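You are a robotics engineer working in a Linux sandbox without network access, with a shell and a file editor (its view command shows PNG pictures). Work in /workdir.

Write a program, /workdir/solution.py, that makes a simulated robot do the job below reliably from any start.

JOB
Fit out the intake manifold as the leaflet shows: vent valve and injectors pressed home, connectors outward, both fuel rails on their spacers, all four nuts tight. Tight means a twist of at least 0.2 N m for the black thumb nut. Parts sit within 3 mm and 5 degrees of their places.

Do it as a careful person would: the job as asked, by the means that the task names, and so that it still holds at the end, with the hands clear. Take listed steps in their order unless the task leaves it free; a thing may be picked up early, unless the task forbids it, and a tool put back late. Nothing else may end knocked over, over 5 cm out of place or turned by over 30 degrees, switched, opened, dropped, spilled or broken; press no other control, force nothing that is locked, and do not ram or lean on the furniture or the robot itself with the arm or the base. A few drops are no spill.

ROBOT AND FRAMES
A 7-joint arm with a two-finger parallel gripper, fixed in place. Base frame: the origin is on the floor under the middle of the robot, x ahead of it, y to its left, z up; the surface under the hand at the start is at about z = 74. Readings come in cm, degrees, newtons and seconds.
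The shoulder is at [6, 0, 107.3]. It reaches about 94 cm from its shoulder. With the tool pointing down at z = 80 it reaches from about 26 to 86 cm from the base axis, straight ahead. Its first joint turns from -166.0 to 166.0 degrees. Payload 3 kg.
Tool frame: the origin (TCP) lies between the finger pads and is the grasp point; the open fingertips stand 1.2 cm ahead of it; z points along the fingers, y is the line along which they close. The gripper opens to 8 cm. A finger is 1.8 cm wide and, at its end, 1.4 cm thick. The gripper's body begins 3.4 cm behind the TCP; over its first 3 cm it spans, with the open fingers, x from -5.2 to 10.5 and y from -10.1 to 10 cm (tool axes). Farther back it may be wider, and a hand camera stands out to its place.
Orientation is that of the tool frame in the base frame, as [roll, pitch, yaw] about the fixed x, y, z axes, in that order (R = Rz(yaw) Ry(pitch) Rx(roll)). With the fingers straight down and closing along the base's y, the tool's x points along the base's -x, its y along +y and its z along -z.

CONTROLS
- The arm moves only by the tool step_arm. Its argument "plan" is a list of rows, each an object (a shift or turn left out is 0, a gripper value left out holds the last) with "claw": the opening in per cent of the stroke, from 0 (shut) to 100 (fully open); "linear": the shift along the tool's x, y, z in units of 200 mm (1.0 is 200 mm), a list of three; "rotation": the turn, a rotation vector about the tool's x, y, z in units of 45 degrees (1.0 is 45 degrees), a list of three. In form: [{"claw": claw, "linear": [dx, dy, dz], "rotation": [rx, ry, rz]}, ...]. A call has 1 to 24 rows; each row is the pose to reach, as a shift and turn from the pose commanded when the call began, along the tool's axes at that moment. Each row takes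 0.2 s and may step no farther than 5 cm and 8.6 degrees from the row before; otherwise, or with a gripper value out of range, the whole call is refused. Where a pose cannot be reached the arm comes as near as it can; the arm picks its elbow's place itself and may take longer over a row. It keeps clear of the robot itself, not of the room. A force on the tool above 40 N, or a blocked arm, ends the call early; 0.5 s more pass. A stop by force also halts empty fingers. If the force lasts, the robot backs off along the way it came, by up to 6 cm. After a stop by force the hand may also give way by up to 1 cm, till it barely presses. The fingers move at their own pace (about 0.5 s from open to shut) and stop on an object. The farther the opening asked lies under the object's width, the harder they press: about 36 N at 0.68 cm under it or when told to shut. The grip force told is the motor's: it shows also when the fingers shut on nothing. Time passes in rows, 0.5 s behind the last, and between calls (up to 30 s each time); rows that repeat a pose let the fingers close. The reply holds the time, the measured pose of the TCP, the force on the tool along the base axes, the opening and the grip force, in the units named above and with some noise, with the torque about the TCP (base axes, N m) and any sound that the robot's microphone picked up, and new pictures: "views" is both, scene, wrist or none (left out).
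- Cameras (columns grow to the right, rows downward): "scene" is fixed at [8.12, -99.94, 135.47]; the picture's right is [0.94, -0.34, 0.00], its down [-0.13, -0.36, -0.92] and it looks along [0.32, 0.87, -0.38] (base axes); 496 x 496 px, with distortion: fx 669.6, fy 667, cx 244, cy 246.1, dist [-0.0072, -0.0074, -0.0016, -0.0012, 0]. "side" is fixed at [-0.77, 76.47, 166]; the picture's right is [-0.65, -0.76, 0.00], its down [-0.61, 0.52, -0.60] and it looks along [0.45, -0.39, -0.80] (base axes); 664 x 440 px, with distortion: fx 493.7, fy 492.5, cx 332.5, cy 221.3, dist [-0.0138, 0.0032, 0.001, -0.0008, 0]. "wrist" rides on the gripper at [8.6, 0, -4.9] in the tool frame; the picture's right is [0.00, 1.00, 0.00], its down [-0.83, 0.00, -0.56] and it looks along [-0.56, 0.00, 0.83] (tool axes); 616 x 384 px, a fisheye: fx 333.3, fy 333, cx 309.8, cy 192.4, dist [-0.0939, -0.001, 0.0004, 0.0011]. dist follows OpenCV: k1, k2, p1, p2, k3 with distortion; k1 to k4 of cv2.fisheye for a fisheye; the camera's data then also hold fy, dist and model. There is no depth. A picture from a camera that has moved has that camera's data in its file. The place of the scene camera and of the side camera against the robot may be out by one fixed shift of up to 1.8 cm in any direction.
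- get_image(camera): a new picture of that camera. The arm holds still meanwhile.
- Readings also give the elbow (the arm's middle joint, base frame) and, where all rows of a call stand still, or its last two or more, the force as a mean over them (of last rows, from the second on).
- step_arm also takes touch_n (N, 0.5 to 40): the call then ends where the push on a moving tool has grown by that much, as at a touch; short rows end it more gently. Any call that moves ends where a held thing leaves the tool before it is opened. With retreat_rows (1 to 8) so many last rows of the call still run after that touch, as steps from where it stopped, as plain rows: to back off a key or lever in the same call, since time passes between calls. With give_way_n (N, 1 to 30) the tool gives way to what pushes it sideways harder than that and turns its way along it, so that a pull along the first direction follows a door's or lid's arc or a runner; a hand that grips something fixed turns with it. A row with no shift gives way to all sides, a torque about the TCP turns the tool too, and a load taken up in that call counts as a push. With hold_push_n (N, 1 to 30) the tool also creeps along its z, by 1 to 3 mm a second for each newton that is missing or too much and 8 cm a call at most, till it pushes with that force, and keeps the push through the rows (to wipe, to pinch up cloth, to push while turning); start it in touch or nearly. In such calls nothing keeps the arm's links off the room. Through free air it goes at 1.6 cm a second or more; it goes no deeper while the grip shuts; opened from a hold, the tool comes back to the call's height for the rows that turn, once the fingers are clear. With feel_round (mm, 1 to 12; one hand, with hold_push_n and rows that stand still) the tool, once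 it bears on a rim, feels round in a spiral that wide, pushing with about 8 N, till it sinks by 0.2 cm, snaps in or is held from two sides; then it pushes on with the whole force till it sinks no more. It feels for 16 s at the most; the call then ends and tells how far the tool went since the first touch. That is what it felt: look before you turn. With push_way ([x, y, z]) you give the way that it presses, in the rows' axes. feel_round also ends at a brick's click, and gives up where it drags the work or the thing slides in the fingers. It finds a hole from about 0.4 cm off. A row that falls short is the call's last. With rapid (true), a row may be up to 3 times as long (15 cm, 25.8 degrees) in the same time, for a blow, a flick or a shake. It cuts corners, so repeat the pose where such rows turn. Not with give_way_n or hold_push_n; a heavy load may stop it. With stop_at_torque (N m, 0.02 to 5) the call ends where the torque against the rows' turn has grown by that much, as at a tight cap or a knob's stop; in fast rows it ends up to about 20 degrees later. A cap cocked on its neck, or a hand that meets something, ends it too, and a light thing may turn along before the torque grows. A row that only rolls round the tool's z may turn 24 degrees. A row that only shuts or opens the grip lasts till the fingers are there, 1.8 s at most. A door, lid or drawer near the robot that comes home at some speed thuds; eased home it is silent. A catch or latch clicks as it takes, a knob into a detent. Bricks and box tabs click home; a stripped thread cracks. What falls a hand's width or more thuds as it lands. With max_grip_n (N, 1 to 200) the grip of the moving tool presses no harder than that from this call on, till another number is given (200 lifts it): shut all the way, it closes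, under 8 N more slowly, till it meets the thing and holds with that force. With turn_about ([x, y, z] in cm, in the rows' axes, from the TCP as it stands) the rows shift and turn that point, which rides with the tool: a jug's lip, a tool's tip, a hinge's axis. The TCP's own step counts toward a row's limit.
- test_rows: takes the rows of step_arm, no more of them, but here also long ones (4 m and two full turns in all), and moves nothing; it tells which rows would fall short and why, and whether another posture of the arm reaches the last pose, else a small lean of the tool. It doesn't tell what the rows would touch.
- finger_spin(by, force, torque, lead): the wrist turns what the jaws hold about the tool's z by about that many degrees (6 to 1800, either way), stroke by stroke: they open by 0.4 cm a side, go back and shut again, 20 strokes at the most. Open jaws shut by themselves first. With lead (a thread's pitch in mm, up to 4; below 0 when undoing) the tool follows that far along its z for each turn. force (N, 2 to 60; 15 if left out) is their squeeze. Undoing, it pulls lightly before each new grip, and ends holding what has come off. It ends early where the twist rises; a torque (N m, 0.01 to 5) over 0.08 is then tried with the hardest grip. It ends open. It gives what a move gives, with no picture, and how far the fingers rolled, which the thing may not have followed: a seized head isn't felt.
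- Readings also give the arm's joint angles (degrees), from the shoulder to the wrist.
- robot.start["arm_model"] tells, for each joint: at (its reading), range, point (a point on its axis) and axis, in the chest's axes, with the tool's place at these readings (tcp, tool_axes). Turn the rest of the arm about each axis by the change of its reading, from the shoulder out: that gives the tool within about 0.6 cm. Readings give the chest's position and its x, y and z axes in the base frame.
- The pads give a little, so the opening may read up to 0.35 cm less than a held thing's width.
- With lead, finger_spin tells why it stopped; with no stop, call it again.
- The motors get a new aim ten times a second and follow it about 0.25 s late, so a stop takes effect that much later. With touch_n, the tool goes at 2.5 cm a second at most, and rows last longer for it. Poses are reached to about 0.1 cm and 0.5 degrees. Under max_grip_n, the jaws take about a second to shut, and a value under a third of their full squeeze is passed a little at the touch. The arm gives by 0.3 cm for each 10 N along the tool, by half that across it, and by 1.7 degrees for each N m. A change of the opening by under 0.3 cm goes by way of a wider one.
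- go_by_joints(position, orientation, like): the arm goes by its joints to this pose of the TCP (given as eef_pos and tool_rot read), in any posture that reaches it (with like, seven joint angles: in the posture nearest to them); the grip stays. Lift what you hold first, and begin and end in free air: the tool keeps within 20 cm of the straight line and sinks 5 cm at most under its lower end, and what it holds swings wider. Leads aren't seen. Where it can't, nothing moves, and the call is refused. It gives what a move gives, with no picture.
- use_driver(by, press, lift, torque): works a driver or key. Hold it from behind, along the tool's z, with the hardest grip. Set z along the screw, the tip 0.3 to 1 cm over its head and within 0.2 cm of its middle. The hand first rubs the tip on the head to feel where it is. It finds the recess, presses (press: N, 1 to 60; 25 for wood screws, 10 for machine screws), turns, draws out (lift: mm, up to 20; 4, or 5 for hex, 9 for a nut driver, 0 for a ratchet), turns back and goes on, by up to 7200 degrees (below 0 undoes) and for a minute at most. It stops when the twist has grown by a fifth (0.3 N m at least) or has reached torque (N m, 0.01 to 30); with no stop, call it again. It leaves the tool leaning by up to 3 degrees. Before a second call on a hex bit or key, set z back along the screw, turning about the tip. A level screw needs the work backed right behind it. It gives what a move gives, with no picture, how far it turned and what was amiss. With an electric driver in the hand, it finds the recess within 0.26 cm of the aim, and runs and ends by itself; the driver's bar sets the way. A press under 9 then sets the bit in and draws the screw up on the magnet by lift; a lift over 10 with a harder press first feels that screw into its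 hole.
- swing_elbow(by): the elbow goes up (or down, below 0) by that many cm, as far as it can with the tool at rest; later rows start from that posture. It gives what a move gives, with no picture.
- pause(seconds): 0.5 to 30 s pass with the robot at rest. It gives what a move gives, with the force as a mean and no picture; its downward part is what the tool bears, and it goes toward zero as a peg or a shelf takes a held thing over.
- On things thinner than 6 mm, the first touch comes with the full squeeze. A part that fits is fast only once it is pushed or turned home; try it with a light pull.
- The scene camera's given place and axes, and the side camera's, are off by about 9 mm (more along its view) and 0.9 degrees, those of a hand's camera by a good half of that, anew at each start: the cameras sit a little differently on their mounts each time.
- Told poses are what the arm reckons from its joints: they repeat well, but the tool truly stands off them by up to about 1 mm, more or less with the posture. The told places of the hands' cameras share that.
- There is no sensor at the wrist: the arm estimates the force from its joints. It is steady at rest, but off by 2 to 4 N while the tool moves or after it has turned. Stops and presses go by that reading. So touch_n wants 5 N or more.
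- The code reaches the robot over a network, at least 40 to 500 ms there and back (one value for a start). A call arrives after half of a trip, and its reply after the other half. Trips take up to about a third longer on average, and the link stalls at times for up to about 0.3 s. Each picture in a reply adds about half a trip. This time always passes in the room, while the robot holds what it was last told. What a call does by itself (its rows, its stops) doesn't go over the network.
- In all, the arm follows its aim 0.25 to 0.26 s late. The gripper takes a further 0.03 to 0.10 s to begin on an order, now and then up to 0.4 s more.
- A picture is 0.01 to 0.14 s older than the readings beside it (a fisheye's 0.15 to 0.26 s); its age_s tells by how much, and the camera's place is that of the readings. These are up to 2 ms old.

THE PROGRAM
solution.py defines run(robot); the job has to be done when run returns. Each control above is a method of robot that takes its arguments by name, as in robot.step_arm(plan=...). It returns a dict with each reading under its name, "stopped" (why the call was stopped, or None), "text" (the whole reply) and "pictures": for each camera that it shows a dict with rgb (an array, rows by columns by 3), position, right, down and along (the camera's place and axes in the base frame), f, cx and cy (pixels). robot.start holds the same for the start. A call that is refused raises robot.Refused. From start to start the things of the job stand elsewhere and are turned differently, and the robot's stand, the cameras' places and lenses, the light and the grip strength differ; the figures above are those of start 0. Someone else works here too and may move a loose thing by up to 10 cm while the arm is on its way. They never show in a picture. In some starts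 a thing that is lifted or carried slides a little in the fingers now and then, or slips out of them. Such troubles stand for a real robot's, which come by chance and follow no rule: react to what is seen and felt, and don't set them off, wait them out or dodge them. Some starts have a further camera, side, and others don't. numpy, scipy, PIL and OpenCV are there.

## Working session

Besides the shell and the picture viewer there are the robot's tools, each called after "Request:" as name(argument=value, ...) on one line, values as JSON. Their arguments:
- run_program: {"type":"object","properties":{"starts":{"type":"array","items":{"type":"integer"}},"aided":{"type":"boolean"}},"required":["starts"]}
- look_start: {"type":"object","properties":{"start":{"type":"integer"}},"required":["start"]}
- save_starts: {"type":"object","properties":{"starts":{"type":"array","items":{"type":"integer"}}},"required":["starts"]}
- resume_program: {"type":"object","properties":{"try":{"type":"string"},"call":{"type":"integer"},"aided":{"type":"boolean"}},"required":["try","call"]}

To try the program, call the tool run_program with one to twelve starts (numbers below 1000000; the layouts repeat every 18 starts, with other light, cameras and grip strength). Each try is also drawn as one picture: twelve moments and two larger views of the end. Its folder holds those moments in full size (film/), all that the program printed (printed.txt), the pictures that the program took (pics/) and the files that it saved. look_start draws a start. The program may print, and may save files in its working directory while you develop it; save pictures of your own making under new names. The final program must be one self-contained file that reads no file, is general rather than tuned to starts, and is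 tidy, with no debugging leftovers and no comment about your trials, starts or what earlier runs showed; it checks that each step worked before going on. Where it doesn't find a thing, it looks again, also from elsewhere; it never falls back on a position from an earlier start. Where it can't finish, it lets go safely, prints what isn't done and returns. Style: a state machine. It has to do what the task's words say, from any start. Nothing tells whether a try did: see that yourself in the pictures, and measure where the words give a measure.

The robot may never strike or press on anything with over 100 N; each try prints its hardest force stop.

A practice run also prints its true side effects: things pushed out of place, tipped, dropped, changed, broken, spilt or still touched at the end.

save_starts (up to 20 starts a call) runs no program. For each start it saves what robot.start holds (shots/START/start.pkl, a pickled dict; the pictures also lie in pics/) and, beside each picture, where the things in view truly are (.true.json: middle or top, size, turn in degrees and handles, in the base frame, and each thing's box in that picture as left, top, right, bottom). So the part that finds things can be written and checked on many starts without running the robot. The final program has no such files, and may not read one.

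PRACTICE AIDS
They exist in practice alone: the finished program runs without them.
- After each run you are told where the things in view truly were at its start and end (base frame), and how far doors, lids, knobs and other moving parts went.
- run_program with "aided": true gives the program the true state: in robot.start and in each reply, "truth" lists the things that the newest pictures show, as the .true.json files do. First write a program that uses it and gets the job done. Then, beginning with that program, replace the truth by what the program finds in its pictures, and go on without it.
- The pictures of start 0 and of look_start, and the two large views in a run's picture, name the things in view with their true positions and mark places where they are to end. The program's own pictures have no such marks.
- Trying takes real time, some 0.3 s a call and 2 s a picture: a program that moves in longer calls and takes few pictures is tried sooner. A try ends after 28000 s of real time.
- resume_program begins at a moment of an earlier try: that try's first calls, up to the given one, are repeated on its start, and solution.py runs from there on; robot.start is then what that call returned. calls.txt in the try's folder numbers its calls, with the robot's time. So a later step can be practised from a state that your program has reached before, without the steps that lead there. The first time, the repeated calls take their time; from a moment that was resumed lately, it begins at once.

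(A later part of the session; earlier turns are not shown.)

```bash
cd /workdir && cat src/c_shapes.py src/d_world.py
```

```text
# ----------------------------------------------------------------------------- shapes

YELLOW, BRASS, RED, BLUE, GREEN, BLACK, METAL, BRIGHT, WOOD, PAPER, MAT, OTHER = range(12)


def evidence(rgb):
    """How much balanced colours look like each of the materials above, from 0 to 1."""
    r, g, b = np.moveaxis(rgb, -1, 0)
    top, least = np.maximum(np.maximum(r, g), b) + 10, np.minimum(np.minimum(r, g), b)
    warm, teal, gold = (r - b) / top, (g - r) / top, (g - b) / top
    tint = np.maximum(abs(warm), abs(teal))
    return np.stack([
        ramp(gold, 0.22, 0.42) * ramp(teal, 0.12, 0),
        ramp(gold, 0.14, 0.26) * ramp(warm, -0.02, 0.1) * ramp(teal, -0.45, -0.3),
        ramp(teal, -0.3, -0.55) * ramp(gold, 0.3, 0.15),
        ramp(gold, -0.1, -0.28) * ramp(warm, -0.25, -0.45),
        ramp(gold, 0.1, 0.22) * ramp(teal, 0.1, 0.25),
        ramp(top, 130, 90) * ramp(tint, 0.26, 0.15),
        ramp(top, 60, 130) * ramp(tint, 0.28, 0.12),
        ramp(least, 40, 280),
        ramp(least, 80, 120) * ramp(warm, 0.04, 0.1) * ramp(gold, 0.3, 0.2),
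        ramp(least, 80, 130) * ramp(tint, 0.22, 0.12),
        ramp(teal, 0.14, 0.24) * ramp(abs(gold), 0.2, 0.12),
        0 * top], -1)


class Shape:
    """A thing's outside, made of turned outlines and blocks.

    turned: (x, y, [(radius, z, material up to here), ...]), from the foot round to the top
    blocks: (middle, half sizes, material)
    rods:   (middle, half length, radius), the bulk of the turned parts for keeping clear
    """

    def __init__(self, name, turned=(), blocks=(), rods=(), key=OTHER, rests=(), grain=0.25):
        self.name, self.key, self.grain = name, key, grain
        self.round = not blocks
        self.bands = np.array([(x, y, *a[:2], b[0], b[1] + 1e-3 * (a[1] == b[1]), b[2])
                               for x, y, line in turned for a, b in zip(line, line[1:])]).reshape(-1, 7)
        self.blocks = np.array([(*middle, *half, material) for middle, half, material in blocks]).reshape(-1, 7)
        self.solids = np.array([(*middle, *half, 0) for middle, half, _ in blocks]
                               + [(*middle, 0, 0, half, radius) for middle, half, radius in rods])
        self.boxes = np.c_[self.solids[:, :3], self.solids[:, 3:6] + self.solids[:, 6:] * [1, 1, 0]]
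        self.rims, self.skin = [], []
        for band in self.bands:
            self.cover_band(*band)
        for block in self.blocks:
            self.cover_block(block[:3], block[3:6], block[6])
        self.rims, self.skin = np.unique(np.round(self.rims, 2), axis=0), np.array(self.skin)
        self.points = self.rims[:, :3]
        self.middle = (self.points.min(0) + self.points.max(0)) / 2
        self.height, self.radius = self.points[:, 2].max(), self.points[:, 0].max()
        self.core = self.middle * UP
        marked = self.skin[self.skin[:, 6] == key, :3]
        self.mark = marked.mean(0) if len(marked) else self.middle
        self.rests = [np.eye(3), *rests]

    def cover_band(self, x, y, r0, z0, r1, z1, material):
        for r, z in ((r0, z0), (r1, z1)):
            self.rims += [(x + r * c, y + r * s, z, -s, c, 0) for c, s, _ in circle(4 * int(1.6 * r / self.grain + 1)) if r]
        length = np.hypot(r1 - r0, z1 - z0)
        count = int(length * (r0 + r1) * np.pi / (2 * self.grain) ** 2) + 1
        for k in range(count):
            t, c, s = (k + 0.5) / count, np.cos(2.4 * len(self.skin)), np.sin(2.4 * len(self.skin))
            r, out = r0 + t * (r1 - r0), (z1 - z0) / length
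            self.skin.append((x + r * c, y + r * s, z0 + t * (z1 - z0), out * c, out * s, (r0 - r1) / length, material))

    def cover_block(self, middle, half, material):
        def steps(size, pitch):
            count = int(2 * size / pitch) + 1
            return ((np.arange(count) + 0.5) / count * 2 - 1) * size

        for k in range(3):
            (a, b, c), (ha, hb, hc) = np.roll(np.eye(3), k, 0), np.roll(half, k)
            for side in (-1, 1):
                self.rims += [(*(middle + t * a + side * hb * b + other * hc * c), *a)
                              for other in (-1, 1) for t in steps(ha, min(self.grain, ha / 2))]
                self.skin += [(*(middle + side * ha * a + s * b + t * c), *(side * a), material)
                              for s in steps(hb, 2.2 * self.grain) for t in steps(hc, 2.2 * self.grain)]

    def aspects(self):
        """Some points of the skin, directions all round, and how much each point tells when seen from each."""
        skin, ways = self.skin[::len(self.skin) // 130 + 1], sphere(200)
        share = np.bincount(skin[:, 6].astype(int))[skin[:, 6].astype(int)]
        shown = [self.cast(eye, unit(skin[:, :3] - eye))[0] > norm(skin[:, :3] - eye) - 0.1 for eye in self.middle + 40 * ways]
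        return skin, ways, shown * ramp(ways @ skin[:, 3:6].T, 0.1, 0.7) / np.sqrt(share)

    def outline(self, eye):
        """Points, with directions, on all rims and on the flanks of turned parts as seen from eye."""
        found = [self.rims]
        for x, y, r0, z0, r1, z1, _ in self.bands:
            away = eye[:2] - (x, y)
            share = (r0 + (r1 - r0) * (eye[2] - z0) / (z1 - z0)) / (norm(away) + 1e-9)
            count = int(abs(z1 - z0) / self.grain + 0.7)
            if abs(share) < 1 and count:
                t = (np.arange(count)[:, None] + 0.5) / count
                for a in np.arctan2(away[1], away[0]) + np.arccos(share) * np.array([-1, 1]):
                    foot, top = (np.array([x + r * np.cos(a), y + r * np.sin(a), z]) for r, z in ((r0, z0), (r1, z1)))
                    found.append(np.c_[foot + t * (top - foot), np.tile(unit(top - foot), (count, 1))])
        found = np.concatenate(found)
        return found[:, :3], found[:, 3:]

    def cast(self, eye, rays):
        """How far each ray goes until it meets the shape, and which material it meets."""
        x, y, r0, z0, r1, z1, material = self.bands.T
        dx, dy, dz = rays.T[:, :, None]
        slope = (r1 - r0) / (z1 - z0)
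        radius, x, y = r0 + slope * (eye[2] - z0), eye[0] - x, eye[1] - y
        a, b = dx ** 2 + dy ** 2 - (slope * dz) ** 2 + 1e-12, x * dx + y * dy - radius * slope * dz
        square = b * b - a * (x * x + y * y - radius ** 2)
        depths = [np.full((len(rays), 1), 1e5)]
        for sign in (-1, 1):
            t = (sign * np.sqrt(np.maximum(square, 0)) - b) / a
            z = eye[2] + t * dz
            depths.append(np.where((square > 0) & (t > 0) & ((z - z0) * (z - z1) <= 0), t, np.inf))
        depths.append(enter_boxes(eye - self.blocks[:, :3], rays[:, None], self.blocks[:, 3:6]))
        depths = np.concatenate(depths, 1)
        return depths.min(1), np.r_[OTHER, material, material, self.blocks[:, 6]].astype(int)[depths.argmin(1)]


def enter_boxes(eye, rays, half):
    """How far rays go until they enter boxes; all is given in the boxes' own frames."""
    inverse = 1 / (rays + 1e-12)
    middle, spread = -eye * inverse, half * abs(inverse)
    near, far = middle - spread, middle + spread
    near = np.maximum(np.maximum(near[..., 0], near[..., 1]), near[..., 2])
    far = np.minimum(np.minimum(far[..., 0], far[..., 1]), far[..., 2])
    return np.where((near < far) & (near > 0), near, np.inf)


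def slab(name, x, y, z, material):
    return Shape(name, blocks=[((0, 0, z / 2), (x / 2, y / 2, z / 2), material)], key=material, grain=0.12 * np.sqrt(x + y))


# The manifold's frame: on the bench under its middle, x from the throttle to the blind end.
PITCH, PORT_ROW, STUD_ROW = 11.18, 10.2, 7.8
PORTS = np.array([[k * PITCH, side * PORT_ROW, 6.3] for side in (-1, 1) for k in (-1.5, -0.5, 0.5, 1.5)])
POSTS = np.array([[k * PITCH, side * STUD_ROW, 9.0] for side in (-1, 1) for k in (-1, 1)])
VENT = np.array([6.0, 0.0, 10.3])
STUD_TOP = 14.3
LEDGE = np.array([20.0, 0.0, 9.0])  # the upper edge of the plenum's blind end

LYING, UPENDED = turn(EY, 90), turn(EY, 180)

MANIFOLD = Shape(
    "manifold",
    turned=[(x, y, [(1.2, z - 1.2), (1.2, z, OTHER), (bore + 0.22, z, BRIGHT), (bore, z - 0.25, BRIGHT),
                    (bore, z - 1.2, BLACK), (0, z - 1.19, BLACK)])
            for (x, y, z), bore in zip([VENT, *PORTS], [0.6] + 8 * [0.69])]
    + [(x, y, [(0.95, 1.8), (0.95, z, OTHER), (0.3, z, OTHER), (0.3, z + 0.7, OTHER), (0.3, STUD_TOP - 0.08, BRIGHT),
               (0.22, STUD_TOP, BRIGHT), (0, STUD_TOP, BRIGHT)]) for x, y, z in POSTS],
    rods=[((x, y, z - 1.2), 1.2, 1.2) for x, y, z in [*PORTS, VENT]]
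    + [((x, y, z / 2), z / 2, 0.95) for x, y, z in POSTS] + [((x, y, STUD_TOP - 3), 3, 0.3) for x, y, _ in POSTS])
CASTING = Shape(
    "casting",
    blocks=[((0, 0, 6), (20, 5, 3), METAL), ((-21.4, 0, 6), (1.4, 2.7, 2.7), METAL)]
    + [((0, side * 9.8, 1), (21.1, 2.5, 1.05), METAL) for side in (-1, 1)]
    + [((x, np.sign(y) * at, top / 2 + 1), (1.85, half, top / 2 - 1), METAL)
       for x, y, _ in PORTS for at, half, top in ((6, 1, 7.3), (7.6, 0.6, 6.7), (8.8, 0.6, 5.7), (10.5, 1.1, 4.6))], grain=9)
INJECTOR = Shape(
    "injector",
    turned=[(0, 0, [(0, 0), (0.44, 0, METAL), (0.54, 0.12, METAL), (0.54, 0.35, METAL), (0.67, 0.52, GREEN),
                    (0.56, 0.7, GREEN), (0.62, 0.8, METAL), (0.62, 1.38, BLACK), (0.95, 1.38, METAL),
                    (0.95, 1.68, METAL), (0.85, 1.68, METAL), (0.85, 2.9, METAL), (0.95, 2.9, YELLOW),
                    (0.95, 4.9, YELLOW), (0.65, 5.22, YELLOW), (0.62, 5.92, BLACK), (0.67, 6.1, BLUE),
                    (0.54, 6.27, BLUE), (0.54, 6.5, METAL), (0.44, 6.6, METAL), (0, 6.6, METAL)])],
    blocks=[((0, 1.7, 3.95), (0.68, 0.93, 0.57), BLACK)],
    rods=[((0, 0, 3.3), 3.3, 0.65), ((0, 0, 3.25), 1.9, 0.95)], key=YELLOW,
    rests=[LYING @ turn(UP, roll) for roll in (-10, 90, 190)] + [turn(EX, -58)])
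VALVE = Shape(
    "vent valve",
    turned=[(0, 0, [(0, 0), (0.5, 0, BRASS), (0.55, 0.1, BRASS), (0.55, 1.08, BRASS), (0.98, 1.08, BRASS),
                    (0.98, 2.7, BRASS), (0.4, 3.08, BRASS), (0.4, 3.58, BRASS), (0.49, 3.58, BRASS),
                    (0.35, 4.17, BRASS), (0, 4.17, BRASS)])],
    rods=[((0, 0, 2.1), 2.1, 0.5), ((0, 0, 1.95), 0.87, 1.0)], key=BRASS, rests=[LYING])
SPACER = Shape(
    "spacer",
    turned=[(0, 0, [(0, 0), (0.74, 0, BLUE), (0.8, 0.06, BLUE), (0.8, 2.94, BLUE), (0.74, 3, BLUE), (0, 3, BLUE)])],
    rods=[((0, 0, 1.5), 1.5, 0.8)], key=BLUE, rests=[LYING], grain=0.18)
NUT = Shape(
    "nut",
    turned=[(0, 0, [(0, 0), (0.8, 0, BLACK), (0.8, 0.6, BLACK), (1.28, 0.65, BLACK), (1.28, 1.6, BLACK),
                    (1.18, 1.7, BLACK), (0, 1.7, BLACK)])],
    rods=[((0, 0, 0.85), 0.85, 1.3)], key=BLACK, rests=[LYING, UPENDED], grain=0.2)
EARS = np.array([[k * PITCH, STUD_ROW - PORT_ROW, 1.6] for k in (-1, 1)])
RAIL = Shape(
    "fuel rail",
    turned=[(x, y, [(0.38, z), (1.0, z, RED), (1.0, z + 0.8, RED), (0.38, z + 0.8, RED), (0.38, z, RED)])
            for x, y, z in EARS],
    blocks=[((0, 0, 1.2), (20.1, 1.06, 1.16), RED)] + [((x, y + 0.95, z + 0.4), (0.8, 0.4, 0.4), RED) for x, y, z in EARS]
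    + [((side * 20.6, 0, 1.2), (0.5, 0.6, 0.6), BLACK) for side in (-1, 1)],
    rods=[((x, y, z + 0.4), 0.4, 1.0) for x, y, z in EARS], key=RED, grain=0.4)
RACK = slab("injector rack", 11.1, 21.6, 1.9, WOOD)
BOARD = slab("peg board", 10.7, 21.6, 0.75, WOOD)
BLOCK = slab("valve block", 4.4, 4.4, 1.8, WOOD)
LEAFLET = slab("leaflet", 42.0, 0.3, 29.7, PAPER)
LEAFLET_LEAN = 28.6
PEGS = Shape("pegs", turned=[(0, 0, [(0.25, 0.75), (0.25, 2.0, WOOD)])],
             rods=[((x, y, 1.0), 1.0, 0.25) for x in (-2.65, 2.65) for y in (2.7, 8.0)])


# ------------------------------------------------------------------------------ world

class Thing:
    def __init__(self, shape, pose, score=1.0, views=()):
        self.shape, self.pose, self.score = shape, pose, score
        self.seat = None    # where it is fitted
        self.views = views  # the pictures it was found in
        self.hemmed = None  # whether parts yet to be fitted would bar the way to it

    @property
    def middle(self):
        return self.pose(self.shape.middle)


class Seat:
    """A part's place in the manifold's frame, and how far above it the part first meets its bore or stud."""

    def __init__(self, shape, place, depth):
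        self.shape, self.depth = shape, depth
        self.pose = Pose(place, turn(UP, 0 if place[1] >= 0 else 180))
        self.cramped = (shape is INJECTOR) * ramp(norm(level(place - VENT)), 21, 11)
        self.done = self.sound = False  # dealt with; found to be as it should
        self.corrections = 0


def leaflet_steps():
    """The seats, step by step."""
    return [[Seat(VALVE, VENT - 1.1 * UP, 1.1)],
            [Seat(INJECTOR, port - 1.3 * UP, 1.3) for port in PORTS],
            [Seat(SPACER, post, 5.3) for post in POSTS],
            [Seat(RAIL, np.array([0, side * PORT_ROW, 10.4]), 2.3) for side in (-1, 1)],
            [Seat(NUT, post + 3.8 * UP, 1.5) for post in POSTS]]


def hand_boxes(gap):
    """The hand's bulk in the tool frame, as rows of middle and half sizes. The fingers come first."""
    spans = [((-x, x), side * (gap / 2 + np.array(y)), z) for x, y, z in
             ((0.9, (0, 1.4), (-0.8, 1.2)), (0.95, (0.1, 1.85), (-1.6, -0.8)), (1.05, (0.3, 2.55), (-3.4, -1.6)))
             for side in (-1, 1)]
    spans += [((-2, 2), (-10.1, 10.1), (-9, -3.4)), ((-5.3, -2), (-1.7, 1.7), (-9, -4.5)),
              ((-3.2, 3.2), (-10.3, 10.3), (-12.3, -8.3)), ((6.3, 11), (-1.8, 1.8), (-9.5, -5.1)),
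              ((2, 6.5), (-1.8, 1.8), (-10, -7.3)), ((-4.6, 4.6), (-4.6, 4.6), (-27, -10)),
              ((-3.2, 3.2), (-9, -4), (-16, -11))]
    spans = np.array(spans)
    return np.c_[spans.mean(2), np.ptp(spans, axis=2) / 2]


def solids_of(things):
    """Middles, axes, half sizes and radii of all the boxes and rods of these things."""
    middles = np.concatenate([t.pose(t.shape.solids[:, :3]) for t in things])
    axes = np.concatenate([[t.pose.R] * len(t.shape.solids) for t in things])
    sizes = np.concatenate([t.shape.solids[:, 3:] for t in things])
    return middles, axes, sizes[:, :3], sizes[:, 3]


def clearance(poses, boxes, things, enough=2.0):
    """For each pose the gap between boxes that ride on it and the things; negative where they overlap."""
    p, R = stack(poses)
    middles, axes, half, radius = solids_of(things)
    bounds = half + radius[:, None] * [1, 1, 0]
    least = np.full(len(p), enough)
    for box in boxes:
        between = (p + R @ box[:3])[:, None] - middles
        rough = norm(np.maximum(abs(np.einsum("psi,sij->psj", between, axes)) - bounds, 0)) - norm(box[3:6])
        i, k = np.nonzero(rough < least[:, None])
        own = np.swapaxes(R[i], 1, 2) @ axes[k]
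        offset = np.einsum("ni,nij->nj", between[i, k], axes[k])
        crossed = np.cross(own[:, :, None], np.eye(3)).reshape(-1, 9, 3)
        lines = unit(np.concatenate([own, np.broadcast_to(np.eye(3), own.shape), crossed + 1e-6], 1))
        gaps = (abs(lines @ offset[..., None]) - abs(lines) @ half[k][..., None])[..., 0]
        gaps -= radius[k, None] * norm(lines[..., :2]) + abs(lines @ np.swapaxes(own, 1, 2)) @ box[3:6]
        np.minimum.at(least, i, gaps.max(1, initial=-99))
    return least


def lowest(poses, boxes):
    p, R = stack(poses)
    return p[:, 2] + (R[:, 2] @ boxes[:, :3].T - abs(R[:, 2]) @ boxes[:, 3:6].T).min(1)


class World:
    """What is known to be on the bench."""

    def __init__(self, frame):
        self.manifold, self.casting = Thing(MANIFOLD, frame), Thing(CASTING, frame)
        self.things = [self.manifold, self.casting]
        self.mat = None  # the outline of the bench's top

    @property
    def frame(self):
        return self.manifold.pose

    @property
    def bench(self):
        return self.frame.p[2]

    @property
    def bulky(self):
        return [t for t in self.things if t.shape is not PEGS]

    def others(self, *skipped):
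        return [t for t in self.things if t not in skipped]

    def loose(self, shape):
        return [t for t in self.things if t.shape is shape and t.seat is None]

    def fitted(self, shape):
        return [t for t in self.things if t.shape is shape and t.seat is not None]

    def margin(self, point):
        """How far inside the bench's edge a point lies."""
        return cv2.pointPolygonTest(self.mat, (float(point[0]), float(point[1])), True)

    def floor(self, point):
        """Height of what a thing at this point would lie on."""
        middles, axes, half, _ = solids_of([t for t in self.things if t.shape in (CASTING, RACK, BOARD, BLOCK)])
        drop = enter_boxes(np.einsum("si,sij->sj", point - middles, axes), -axes[:, 2], half).min()
        return max(self.bench, point[2] - drop)

    @staticmethod
    def explains(view, pixel, things):
        """Whether one of these things lies along the pixel's ray."""
        if not things:
            return False
        middles, axes, half, radius = solids_of(things)
        eye = np.einsum("si,sij->sj", view.pose.p - middles, axes)
        return np.isfinite(enter_boxes(eye, view.ray(pixel) @ axes, half + radius[:, None] * [0.9, 0.9, 0] + 0.1)).any()

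    @staticmethod
    def beside_fingers(view, points):
        fingers, rays = hand_boxes(view.gap)[:6], (points - view.pose.p) @ view.tool.R
        return enter_boxes(view.tool.local(view.pose.p) - fingers[:, :3], rays[:, None], fingers[:, 3:] + 0.1).min(1) > 1

    def hidden(self, eye, points, skipped=()):
        """Which points have a known thing in front of them."""
        rays, hidden = points - eye, np.zeros(len(points), bool)
        middles, axes, half, radius = solids_of(self.others(*skipped))
        half = half + radius[:, None] * [0.9, 0.9, 0]
        cone = angle(rays, rays.mean(0)).max() + np.degrees(np.arcsin(np.minimum(1, norm(half) / norm(middles - eye))))
        for k in np.nonzero((angle(middles - eye, rays.mean(0)) < cone) | (norm(half) > norm(middles - eye)))[0]:
            hidden |= enter_boxes((eye - middles[k]) @ axes[k], rays @ axes[k], half[k]) < 1 - 0.3 / norm(rays)
        return hidden

    def shows(self, view, points, skipped=()):
        """Which points lie in the picture with neither a finger nor a known thing in front."""
        seen = view.holds(view.project(points))
        if seen.any():
            seen[seen] = self.beside_fingers(view, points[seen]) & ~self.hidden(view.pose.p, points[seen], skipped)
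        return seen
```

```bash
cd /workdir && cat src/e_vision.py src/f_survey.py
```

```text
# ----------------------------------------------------------------------------- vision

FREE = (0.6, 0.6, 0.6, 20, 20, 20)       # how far a pose may be off: cm along, degrees about x, y, z
RESTING = (0.6, 0.6, 0.03, 0.5, 0.5, 20)
FLAT = (2, 2, 0.01, 0.01, 0.01, 5)


class Sight:
    """Fits shapes to pictures, by the colours within their outlines and the edges along them."""

    def __init__(self, world, view):
        self.world = world
        grey = np.median(self.spread(view, range(-17, 18, 2), (-3.9, -1.2, 1.2, 3.9), LEDGE[2]), 0)
        mat = np.median(self.spread(view, range(-25, 26), (-17, -15.5, 17, 19), 0), 0)
        self.gain = (90 * grey[1] / mat[1] / grey).astype(np.float32)

    def spread(self, view, xs, ys, z):
        points = self.world.frame([(x, y, z) for x in xs for y in ys])
        return view.sample(view.project(points[self.world.shows(view, points)]))

    def materials(self, view, points):
        return evidence(view.sample(view.project(points), smooth=True) * self.gain)

    def nearest(self, views, point, count):
        """The pictures that show this point best."""
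        showing = [view for view in views if self.world.shows(view, point + 0.7 * circle(4)).sum() > 1]
        return sorted(showing or views, key=lambda view: norm(view.pose.p - point))[:count]

    def edges(self, shape, pose, view, reach, skipped):
        """Outline points in sight, each with its normal in the picture, the way to its edge, and a weight."""
        eye = pose.local(view.pose.p)
        points, along = shape.outline(eye)
        keep = self.world.shows(view, pose(points), skipped)
        points, along = points[keep], along[keep]
        aside = 0.02 * unit(np.cross(along, points - eye))
        (near, before), (far, behind) = (shape.cast(eye, unit(points + side * aside - eye)) for side in (-1, 1))
        creases = norm(eye - shape.middle) < 13 and shape is not MANIFOLD  # from close by, shading shows them too
        keep = ((before != behind) | creases) & (abs(np.minimum(near, far) - norm(points - eye)) < 0.3)
        points, aside, before, behind = pose(points[keep]), aside[keep] @ pose.R.T, before[keep], behind[keep]
        if not len(points):
            return points, np.zeros((0, 2)), np.zeros(0), np.zeros(0)
        pixels = view.project(points)
        normals = unit(view.project(points + 0.01 * along[keep] @ pose.R.T) - pixels) @ [[0, 1], [-1, 0]]
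        normals *= np.sign(np.sum(normals * (view.project(points + aside) - pixels), 1))[:, None]
        span = np.maximum(2.0, reach * view.focal[0] / norm(points - view.pose.p))
        offsets = np.arange(-int(2 * span.max()) - 5, int(2 * span.max()) + 6) / 2
        lines = pixels[:, None] + offsets[:, None] * normals[:, None]
        beside = (normals @ [[0, 1], [-1, 0]])[:, None]
        rgb = cv2.GaussianBlur((view.sample(lines + 0.6 * beside) + view.sample(lines - 0.6 * beside)) / 2 * self.gain, (5, 1), 1)
        looks, row = evidence(rgb), np.arange(len(points))
        lean = looks[row, :, before] - looks[row, :, behind]
        step = np.clip(lean[:, 1:-9] - lean[:, 9:-1], 0.4 * creases * (reach < 0.35), 0.6) / 0.6
        slope = norm(rgb[:, 5:-3] - rgb[:, 3:-5])
        left, mid, right, offsets = slope[:, :-2], slope[:, 1:-1], slope[:, 2:], offsets[5:-5]
        merit = step * mid / (mid + 4) * ((mid >= left) & (mid > right))
        k = np.argmax(merit * np.maximum(0, 1 - 0.6 * (offsets / span[:, None]) ** 2), 1)
        left, mid, right = left[row, k], mid[row, k], right[row, k]
        fine = np.clip((left - right) / (left - 2 * mid + right - 1e-6), -1, 1) / 4
        return points, normals, offsets[k] + fine, merit[row, k]

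    def equations(self, shape, pose, view, reach, skipped):
        """How each edge's miss (pixels) shrinks with a shift of its point; the misses; the weights."""
        points, normals, miss, weight = self.edges(shape, pose, view, reach, skipped)
        moved = view.project(points[:, None] + 0.01 * np.eye(3)) - view.project(points)[:, None]
        return points, np.sum(moved * normals[:, None], 2) / 0.01, miss, weight

    @staticmethod
    def solve(J, miss, weight, gone, give):
        """A step that explains the misses, heedless of stray edges, with gone so far and give in all."""
        step, stiff = np.zeros(J.shape[1]), 3 / np.square(give)
        wide = max(1.0, np.sqrt(np.sum(weight * miss ** 2) / (weight.sum() + 1e-9)))
        for scale in np.geomspace(1.5 * wide, 0.6 * wide ** 0.7, 6):
            w = weight / (1 + ((miss - J @ step) / scale) ** 2)
            step = np.linalg.solve(J.T @ (J * w[:, None]) + np.diag(stiff), J.T @ (w * miss) - stiff * gone)
        return step

    def fit(self, shape, pose, views, give, skipped=(), axes=np.eye(3), reaches=(0.5, 0.3, 0.15, 0.1)):
        """The pose nearby at which the shape's outline lies on the pictures' edges."""
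        gone = np.zeros(6)
        for reach in reaches:
            found = [self.equations(shape, pose, view, reach, skipped) for view in views]
            points, pull, miss, weight = (np.concatenate(column) for column in zip(*found))
            middle = pose(shape.middle)
            J = np.c_[pull @ axes, np.radians(np.cross(points - middle, pull)) @ axes]
            step = self.solve(J, miss, weight, gone, give)
            gone += step
            pose = pose.turned(turn(axes @ step[3:], norm(step[3:])), middle).shifted(axes @ step[:3])
        return pose

    def calibrate(self, views, mount):
        """Fits the manifold's frame and the camera's mount together. Returns the mount."""
        world, gone = self.world, np.zeros(12)
        give = (2, 2, 2, 0.01, 0.01, 5, 1, 1, 1, 1, 1, 1)
        for reach in (0.5, 0.3, 0.2, 0.1, 0.1):
            rows = []
            for view in views:
                points, pull, miss, weight = self.equations(MANIFOLD, world.frame, view, reach, [world.manifold])
                rows.append((np.c_[pull, np.radians(np.cross(points - world.frame.p, pull)), -pull @ view.pose.R,
                                   -np.radians(np.cross(points - view.pose.p, pull)) @ view.pose.R], miss, weight))
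            step = self.solve(*(np.concatenate(column) for column in zip(*rows)), gone, give)
            gone += step
            world.manifold.pose = world.casting.pose = Pose(world.frame.p + step[:3], turn(UP, step[5]) @ world.frame.R)
            mount = mount @ Pose(step[6:9], turn(step[9:], norm(step[9:])))
            for view in views:
                view.remount(mount)
        return mount

    def match(self, shape, pose, views, skipped=()):
        """How well the pictures bear out a pose, from 0 to 1."""
        total, shown = 0.0, 0.12
        for view in views:
            eye = pose.local(view.pose.p)
            skin = shape.skin[np.sum(unit(eye - shape.skin[:, :3]) * shape.skin[:, 3:6], 1) > 0.3, :3]
            seen = self.world.shows(view, pose(skin), skipped)
            if seen.sum() > 3:
                material = shape.cast(eye, unit(skin[seen] - eye))[1]
                inside = self.materials(view, pose(skin[seen]))[np.arange(seen.sum()), material].mean()
                _, _, miss, weight = self.edges(shape, pose, view, 0.15, skipped)
                slack = max(1.4, 0.08 * view.focal[0] / norm(eye - shape.middle))
                along = np.sum(np.minimum(1, 2 * weight) / (1 + (miss / slack) ** 4)) / (len(miss) + 1)
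                total, shown = total + seen.mean() * np.sqrt(inside * along), shown + seen.mean()
        return total / shown

    def choose(self, shape, groups, views, give, count, skipped=(), axes=np.eye(3)):
        """Fits the likeliest pose of so many of the groups. Returns the best one's score and pose."""
        poses = sum(groups, [])
        glance = Glance(shape, np.mean([pose(shape.middle) for pose in poses], 0), views, self.gain)
        scores = iter(glance.scores(poses, 0))
        leads = best_of([max([(next(scores), pose) for pose in group], key=first) for group in groups], 3 * count)
        leads = best_of([glance.nudge(pose, give, axes) for _, pose in leads], count)
        poses = [self.fit(shape, pose, views, give, skipped, axes) for _, pose in leads]
        return max(((self.match(shape, o, views, skipped) - 0.06 * (shape.round and o.axis[2] < 0.9), o) for o in poses), key=first)


class Glance:
    """Rough matches, by colour alone, for many poses about one place."""

    def __init__(self, shape, place, views, gain):
        self.shape, self.patches = shape, []
        for view in views:
            pixels = view.project(place + sphere(30) * min(shape.height / 2 + 2.5, 0.9 * norm(place - view.pose.p)))
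            low, high = np.maximum(0, [pixels.min(0), pixels.max(0)]).astype(int)
            scale = view.focal[0] / norm(place - view.pose.p)
            stride, slack = int(scale / 14) + 1, 0.3 * scale
            looks = evidence(view.smooth[low[1]:high[1]:stride, low[0]:high[0]:stride] * gain)
            if looks.size:
                wide = cv2.dilate(looks, np.ones((2 * int(slack / stride) + 1,) * 2))
                self.patches.append((view, low, stride, (cv2.GaussianBlur(wide, (0, 0), 0.5 * slack / stride), (looks + wide) / 2, looks)))

    def scores(self, poses, sharpness):
        p, R = stack(poses)
        skin, ways, telling = self.shape.aspects
        points = p[:, None] + skin[:, :3] @ np.swapaxes(R, 1, 2)
        total, weight = np.zeros(len(p)), 0.1
        for view, low, stride, levels in self.patches:
            pixels, looks = view.project(points), levels[sharpness]
            x, y = np.moveaxis(np.clip(np.round((pixels - low) / stride).astype(int), 0, np.array(looks.shape[1::-1]) - 1), -1, 0)
            eyes = np.einsum("ni,nij->nj", view.pose.p - p, R) - self.shape.middle
            facing = telling[(eyes @ ways.T).argmax(1)] * view.holds(pixels)
            total, weight = total + np.sum(facing * looks[y, x, skin[:, 6].astype(int)], 1), weight + facing.sum(1)
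        return total / weight

    def nudge(self, pose, give, axes):
        """Improves a pose's score by trying others about it. Returns both."""
        for sharpness, share in enumerate((0.7, 0.45, 0.25)):
            steps = np.random.default_rng(sharpness).normal(size=(50, 6)) * give * share
            turns = Rotation.from_rotvec(steps[:, 3:] @ axes.T, degrees=True).as_matrix()
            middle = pose(self.shape.middle)
            poses = [pose] + [pose.turned(R, middle).shifted(axes @ step[:3]) for R, step in zip(turns, steps)]
            score, pose = max(zip(self.scores(poses, sharpness), poses), key=first)
        return score, pose


# ----------------------------------------------------------------------------- survey

BENCH_HEIGHT = 74.0  # only roughly; it is measured together with the manifold
WANTED = {INJECTOR: 8, VALVE: 1, SPACER: 4, NUT: 4, RAIL: 2}


def bores(view, centre, half, cell):
    """Places about centre, at its height, that look like a dark bore in a bright rim, and how much; best first."""
    steps = np.arange(-half, half, cell)
    points = centre + steps[:, None] * EX + steps[:, None, None] * EY
    rgb = view.sample(view.project(points))
    grey = cv2.GaussianBlur(rgb.min(2), (0, 0), 0.12 / cell)
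    hole = cv2.GaussianBlur(rgb.max(2), (0, 0), 0.2 / cell)
    rim = np.sort([np.roll(grey, np.round(way[:2] * 0.95 / cell).astype(int), (0, 1)) for way in circle(12)], 0)[2]
    likeness = (rim - hole) / (rim + hole + 30) * (norm(points - centre) < half - 1)
    peaks = (likeness == maximum_filter(likeness, int(1.8 / cell))) & (likeness > 0.1)
    order = np.argsort(-likeness[peaks])
    return points[peaks][order], likeness[peaks][order]


def find_manifold(view):
    """The manifold's frame, roughly, from the pattern of its ports, and how many of them show."""
    eye, height = view.pose.p, BENCH_HEIGHT + PORTS[0, 2]
    spots = (bores(view, view.at_height(view.centre, height), 60, 0.2)[0][:45] - eye) @ [1, 1j, 0]
    model, count, best = PORTS @ [1, 1j, 0], 0, None
    for (a, b), (i, j) in itertools.product(itertools.permutations(spots, 2), ((0, 6), (1, 7), (2, 4), (3, 5), (0, 3))):
        factor = (b - a) / (model[j] - model[i])
        if abs(abs(factor) - 1) < 0.15:
            gaps = abs((a + factor * (model - model[i]))[:, None] - spots)
            score = np.sum(np.maximum(0, 1 - gaps.min(1) ** 2))
            if score > count:
                count, best = score, gaps
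    if count < 4.6:
        return None, 0
    seen = best.min(1) < 1
    factor, shift = np.polyfit(model[seen], spots[best.argmin(1)[seen]], 1)
    origin = eye + np.array([shift.real, shift.imag, height - eye[2]]) / abs(factor) - PORTS[0, 2] * UP
    frames = [Pose(origin, turn(UP, np.degrees(np.angle(factor)) + half)) for half in (0, 180)]
    vents = [bores(view, frame(VENT), 2, 0.1)[1].max(initial=0) for frame in frames]
    return frames[np.argmax(vents)], count * (max(vents) > 0.2)


def align(frame, views):
    """A first joint estimate of the manifold's frame and the camera's mount, from the bores."""
    places, x = np.r_[PORTS, [VENT]], np.zeros(10)

    def settle(x):
        mount = Pose(x[4:7], turn(x[7:], norm(x[7:])))
        for view in views:
            view.remount(mount)
        return Pose(frame.p + x[:3], turn(UP, x[3]) @ frame.R), mount

    def misses(x):
        points = settle(x)[0](places)
        return np.concatenate([view.project(points[k]) - pixel for view, k, pixel in sightings] + [x / 3])

    for half in (3.5, 2.0):
        sightings = []
        for view, (k, point) in itertools.product(views, enumerate(settle(x)[0](places))):
            if view.holds(view.project(point)) and angle(view.pose.p - point, UP) < 50:
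                sightings += [(view, k, view.project(spot)) for spot in bores(view, point, half, 0.08)[0][:1]]
        x = least_squares(misses, x, loss="soft_l1", f_scale=0.5, max_nfev=25).x
    return settle(x)


class Chart:
    """The bench from above, at some height over it, as the evidence of all pictures for each material."""

    CELL, HALF = 0.5, 75

    def __init__(self, sight, views, height):
        steps = np.arange(-self.HALF, self.HALF + 0.1, self.CELL)
        self.frame = sight.world.frame
        points = self.frame(height * UP + steps[:, None] * EX + steps[:, None, None] * EY).reshape(-1, 3)
        total, weight = np.zeros((len(points), OTHER + 1), np.float32), np.zeros(len(points), np.float32)
        for view in views:
            seen = sight.world.shows(view, points)
            share = (40 / norm(view.pose.p - points[seen])) ** 8
            total[seen] += share[:, None] * sight.materials(view, points[seen])
            weight[seen] += share
        self.looks = (total / (weight[:, None] + 1e-9)).reshape(len(steps), len(steps), -1)
        self.known = (weight > 0).reshape(len(steps), len(steps)).astype(np.float32)
        mat = cv2.morphologyEx(np.uint8(self.looks[..., MAT] > 0.6), cv2.MORPH_OPEN, np.ones((3, 3)))
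        hull = cv2.convexHull(max(cv2.findContours(mat, cv2.RETR_EXTERNAL, cv2.CHAIN_APPROX_SIMPLE)[0], key=cv2.contourArea))
        self.known *= cv2.fillConvexPoly(0 * mat, hull, 1)
        self.outline = self.frame(np.c_[hull[:, 0] * self.CELL - self.HALF, np.zeros(len(hull))])[:, :2].astype(np.float32)

    def blank(self, points):
        """Takes the area about these points out of later searches."""
        cells = np.int32((self.frame.local(points)[:, :2] + self.HALF) / self.CELL)
        cv2.fillConvexPoly(self.known, cv2.convexHull(cells), 0)

    def rectangles(self, material, size):
        """Poses of the likeliest patches of this material and size."""
        middle, found = (self.HALF / self.CELL,) * 2, []
        layers = np.dstack([self.looks[..., material] * self.known, self.known])
        inner = 2 * np.int32(np.array(size) / self.CELL / 2) + 1
        for yaw in range(0, 180, 3):
            turned = cv2.warpAffine(layers, cv2.getRotationMatrix2D(middle, yaw, 1), layers.shape[:2])
            inside, whole = (cv2.boxFilter(turned, -1, tuple(k.tolist()), normalize=False) for k in (inner, inner + 6))
            rim, area = whole - inside, np.prod(inner + 6) - np.prod(inner)
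            score = np.minimum(inside[..., 0] / (0.7 * inside[..., 1] + 0.3 * np.prod(inner)), 0.95) \
                * ((rim[..., 1] - rim[..., 0]) / (0.7 * rim[..., 1] + 0.3 * area)) ** 2
            for row, column in np.argwhere((score == cv2.dilate(score, np.ones((15, 15)))) & (score > 0.03 + 0.5 * score.max()))[:20]:
                place = turn(UP, yaw) @ [column * self.CELL - self.HALF, row * self.CELL - self.HALF, 0]
                found.append((score[row, column], self.frame @ Pose(place, turn(UP, yaw))))
        kept = []
        for _, pose in best_of(found):
            if all(norm(pose.p - other.p) > 0.4 * max(size) for other in kept):
                kept.append(pose)
        return kept[:4]


class Surveyor:
    """Finds the things on the bench in pictures and enters them in the world."""

    def __init__(self, sight):
        self.sight, self.world = sight, sight.world

    def take_stock(self, views):
        """Finds anew all that is not fitted."""
        world = self.world
        world.things = [t for t in world.things if t.seat is not None or t in (world.manifold, world.casting)]
        chart = Chart(self.sight, views, 1.6)
        world.mat = chart.outline
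        sheet = Pose([0, -14, 0], turn(EX, -LEAFLET_LEAN))
        self.find_large(LEAFLET, 1, chart.rectangles(PAPER, (42, 28)), views, sheet)
        chart.blank(world.frame(CASTING.points))
        for leaflet in world.loose(LEAFLET):
            chart.blank(leaflet.pose(LEAFLET.points * [1.3, 1, 2]))
        for shape, count in ((RAIL, self.lacking(RAIL)), (RACK, 1), (BOARD, 1), (BLOCK, 1)):
            self.find_large(shape, count, chart.rectangles(RED if shape is RAIL else PAPER, 2 * shape.blocks[0, 3:5]), views)
        for board in world.loose(BOARD):
            away = (board.pose.R.T @ world.frame.R)[1, 1] > 0
            world.things.append(Thing(PEGS, board.pose @ Pose(R=turn(UP, 0 if away else 180))))
        for shape in (INJECTOR, VALVE, SPACER, NUT):
            self.find_small(shape, views)

    def lacking(self, shape):
        return WANTED[shape] - sum(t.shape is shape for t in self.world.things)

    def find_large(self, shape, count, places, views, offset=Pose()):
        found = []
        for place in places:
            if all(norm(level(t.middle - place.p)) > 6 for t in self.world.things):
                near = self.sight.nearest(views, place(2.5 * UP), 5)
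                poses = [self.sight.fit(shape, place @ Pose(R=turn(UP, yaw)) @ offset, near, FLAT,
                                        reaches=(2.0, 1.0, 0.5, 0.2)) for yaw in (0, 180)]
                found.append(max(((self.sight.match(shape, o, near), o) for o in poses), key=first))
        for score, pose in best_of(found, count):
            if score > 0.5:
                self.world.things.append(Thing(shape, pose, score))

    def red_points(self, views):
        """Points in space that look red in most pictures and belong to no known thing."""
        world, clouds = self.world, []
        for view in views:
            pixels = 4 * np.argwhere(evidence(view.smooth[::4, ::4] * self.sight.gain)[..., RED] > 0.6)[:, ::-1]
            clouds += [view.at_height(pixels[::len(pixels) // 500 + 1], world.bench + z) for z in np.arange(0.5, 19, 0.5)]
        points = np.concatenate(clouds + [[world.frame.p]])
        points = points[sum(self.sight.materials(view, points)[:, RED] > 0.5 for view in views) >= max(2, 0.7 * len(views))]
        for thing in world.things:
            if thing.shape in (RAIL, LEAFLET):
                points = points[np.any(abs(thing.pose.local(points) - thing.shape.middle) > np.ptp(thing.shape.points, axis=0) / 2 + 1.5, 1)]
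        return np.unique(np.round(points / 0.6), axis=0) * 0.6

    def find_rail(self, views):
        """Adds a rail, however it lies, along the longest line of red points."""
        def beside(origin, way):
            return points[norm(np.cross(points - origin, way)) < 1.8]

        points, found = self.red_points(views), []
        if len(points) < 50:
            return
        lines = [(a, unit(b - a)) for a, b in np.random.default_rng(0).choice(points, (400, 2)) if norm(b - a) > 8]
        origin, way = max(lines, key=lambda line: len(beside(*line)), default=(points[0], EX))
        for _ in range(3):
            near = beside(origin, way)
            origin, way = near.mean(0), np.linalg.svd(near - near.mean(0), full_matrices=False)[2][0]
        along = np.sort((near - origin) @ way)
        along = max(np.split(along, np.nonzero(np.diff(along) > 5)[0] + 1), key=len)
        places = {round(end - side * RAIL.blocks[0, 3]) for end, side in zip(np.percentile(along, (0.5, 99.5)), (-1, 1))}
        for roll in (0, 90, 270, 180, 30, 330, 60, 300, 135, 225):
            for x, side in itertools.product(places, (-1, 1)):
                across = unit(np.cross(UP, side * way))
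                R = np.c_[side * way, across, np.cross(side * way, across)] @ turn(EX, roll)
                pose = self.sight.fit(RAIL, Pose(origin + x * way - R @ RAIL.core, R), views, (1.5, 1, 1, 15, 3, 3),
                                      axes=R, reaches=(1.5, 0.8, 0.4, 0.2, 0.1))
                found.append((self.sight.match(RAIL, pose, views), pose))
            if max(found, key=first)[0] > 0.72:
                break
        score, pose = max(found, key=first)
        if abs(pose.p[2] - self.world.bench) < 0.4 and angle(pose.axis, UP) < 10 and abs(pose.R[2, 0]) < 0.02:
            pose = Pose(level(pose.p) + self.world.bench * UP, turn(UP, heading(pose.R[:, 0])))
            pose = self.sight.fit(RAIL, pose, views, FLAT)
        if score > 0.45:
            self.world.things.append(Thing(RAIL, pose, score, views))

    def find_small(self, shape, views):
        """Adds as many parts of this shape as the world lacks."""
        world, lacking = self.world, self.lacking(shape)
        if lacking <= 0:
            return
        leads = [(*self.trace(shape, view, pixel, views), view, pixel) for view in views for pixel in self.blobs(shape, view)]
        found, tried = [], []
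        for support, point, view, pixel in best_of(leads):
            if sum(t.score > 0.62 for t in found) >= lacking + 1 or len(tried) > 3 * lacking + 12 or support < 0.15:
                break
            if sum(norm(point - other) < 1.5 for other in tried) < 2 and not world.explains(view, pixel, found):
                tried.append(point)
                near = self.sight.nearest(views, point + 0.5 * UP, 4)
                score, pose = self.identify(shape, point, near)
                if score > 0.45 and clearance([pose], [(*shape.core, 0.01, 0.01, 0.01)], world.bulky + found)[0] > 0.3:
                    found.append(Thing(shape, pose, score, near))
        world.things += sorted(found, key=lambda t: -t.score)[:lacking]

    def blobs(self, shape, view):
        """Middles of patches of the shape's telling colour that are of about its size and not accounted for."""
        mask = np.uint8(evidence(view.smooth * self.sight.gain)[..., shape.key] > 0.45)
        depth = cv2.GaussianBlur(cv2.distanceTransform(cv2.morphologyEx(mask, cv2.MORPH_CLOSE, np.ones((5, 5))),
                                                       cv2.DIST_L2, 5), (0, 0), 1.5)
        pixels = np.argwhere((depth == cv2.dilate(depth, np.ones((11, 11)))) & (depth > 2))[:, ::-1]
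        spots = view.at_height(pixels, self.world.bench + 1)
        radii = depth[pixels[:, 1], pixels[:, 0]] * norm(spots - view.pose.p) / view.focal[0] / shape.radius
        keep = view.holds(pixels) & (radii > (0.55 if shape is NUT else 0.3)) & (radii < 1.7) & self.world.beside_fingers(view, spots)
        bright = [t for t in self.world.things if t.shape.key not in (WOOD, OTHER)]
        return [pixel for pixel, spot in zip(pixels[keep], spots[keep])
                if self.world.margin(spot) > -2 and not self.world.explains(view, pixel, bright)]

    def trace(self, shape, view, pixel, views):
        """How well, at best, the other pictures agree on a point along this pixel's ray, and that point."""
        heights = np.arange(0.8, 11, 0.3)
        points = view.at_height(pixel, self.world.bench + heights)
        total, count = np.zeros(len(points)), np.zeros(len(points))
        for other in views:
            if norm(other.pose.p - view.pose.p) > 4:
                seen = self.world.shows(other, points) * np.minimum(1, 45 / norm(points - other.pose.p)) ** 3
                total, count = total + seen * self.sight.materials(other, points)[:, shape.key], count + seen
        support = ((total + 0.3) / (count + 1) - 0.02 * heights) * self.world.shows(view, points)
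        return support.max(), points[support.argmax()]

    def centre(self, shape, point, views):
        """The middle of the space about point that has the shape's telling colour in all pictures."""
        points = point + np.mgrid[-6:7, -6:7, -6:10].reshape(3, -1).T * 0.35
        points = points[points[:, 2] > self.world.bench]
        agree, count = 1.0, 0
        for view in views:
            seen = self.world.shows(view, points)
            agree, count = agree * np.where(seen, 0.03 + self.sight.materials(view, points)[:, shape.key], 0.4), count + seen
        for width in (2.5, 1.5):
            point = np.average(points, 0, 1e-12 + agree * (count > 0) * np.exp(-(norm(points - point) / width) ** 2 / 2))
        return point

    def identify(self, shape, point, views):
        """The best pose, with its score, of a part whose telling colour shows at about this point."""
        sight, point, eye, found = self.sight, self.centre(shape, point, views), views[0].pose.p, []
        floors = {round(self.world.floor(point + UP + aside), 2) for aside in circle(5)}
        for floor, rest in itertools.product(floors, shape.rests):
            height = floor + (rest @ shape.mark)[2] - (shape.points @ rest[2]).min()
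            mark = point + (eye - point) * (height - point[2]) / (eye[2] - point[2])
            sectors = [[0]] if shape.round and abs(rest[2, 2]) > 0.9 else np.arange(0, 360, 12).reshape(5, -1)
            groups = [[Pose(mark - R @ shape.mark, R) for R in (turn(UP, yaw) @ rest for yaw in yaws)] for yaws in sectors]
            found.append(sight.choose(shape, groups, views, RESTING, 1))
        best = max(found, key=first)
        if best[0] < 0.6 and len(views) > 1:
            rolls = [turn(UP, roll) for roll in range(0, 360, 360 if shape.round else 30)]
            groups = [[Pose(point - R @ shape.mark, R) for R in swing(UP, way) @ rolls] for way in sphere(70)]
            score, pose = sight.choose(shape, groups, views, FREE, 3)
            best = max(best, (score - 0.04, pose), key=first)
        return best
```

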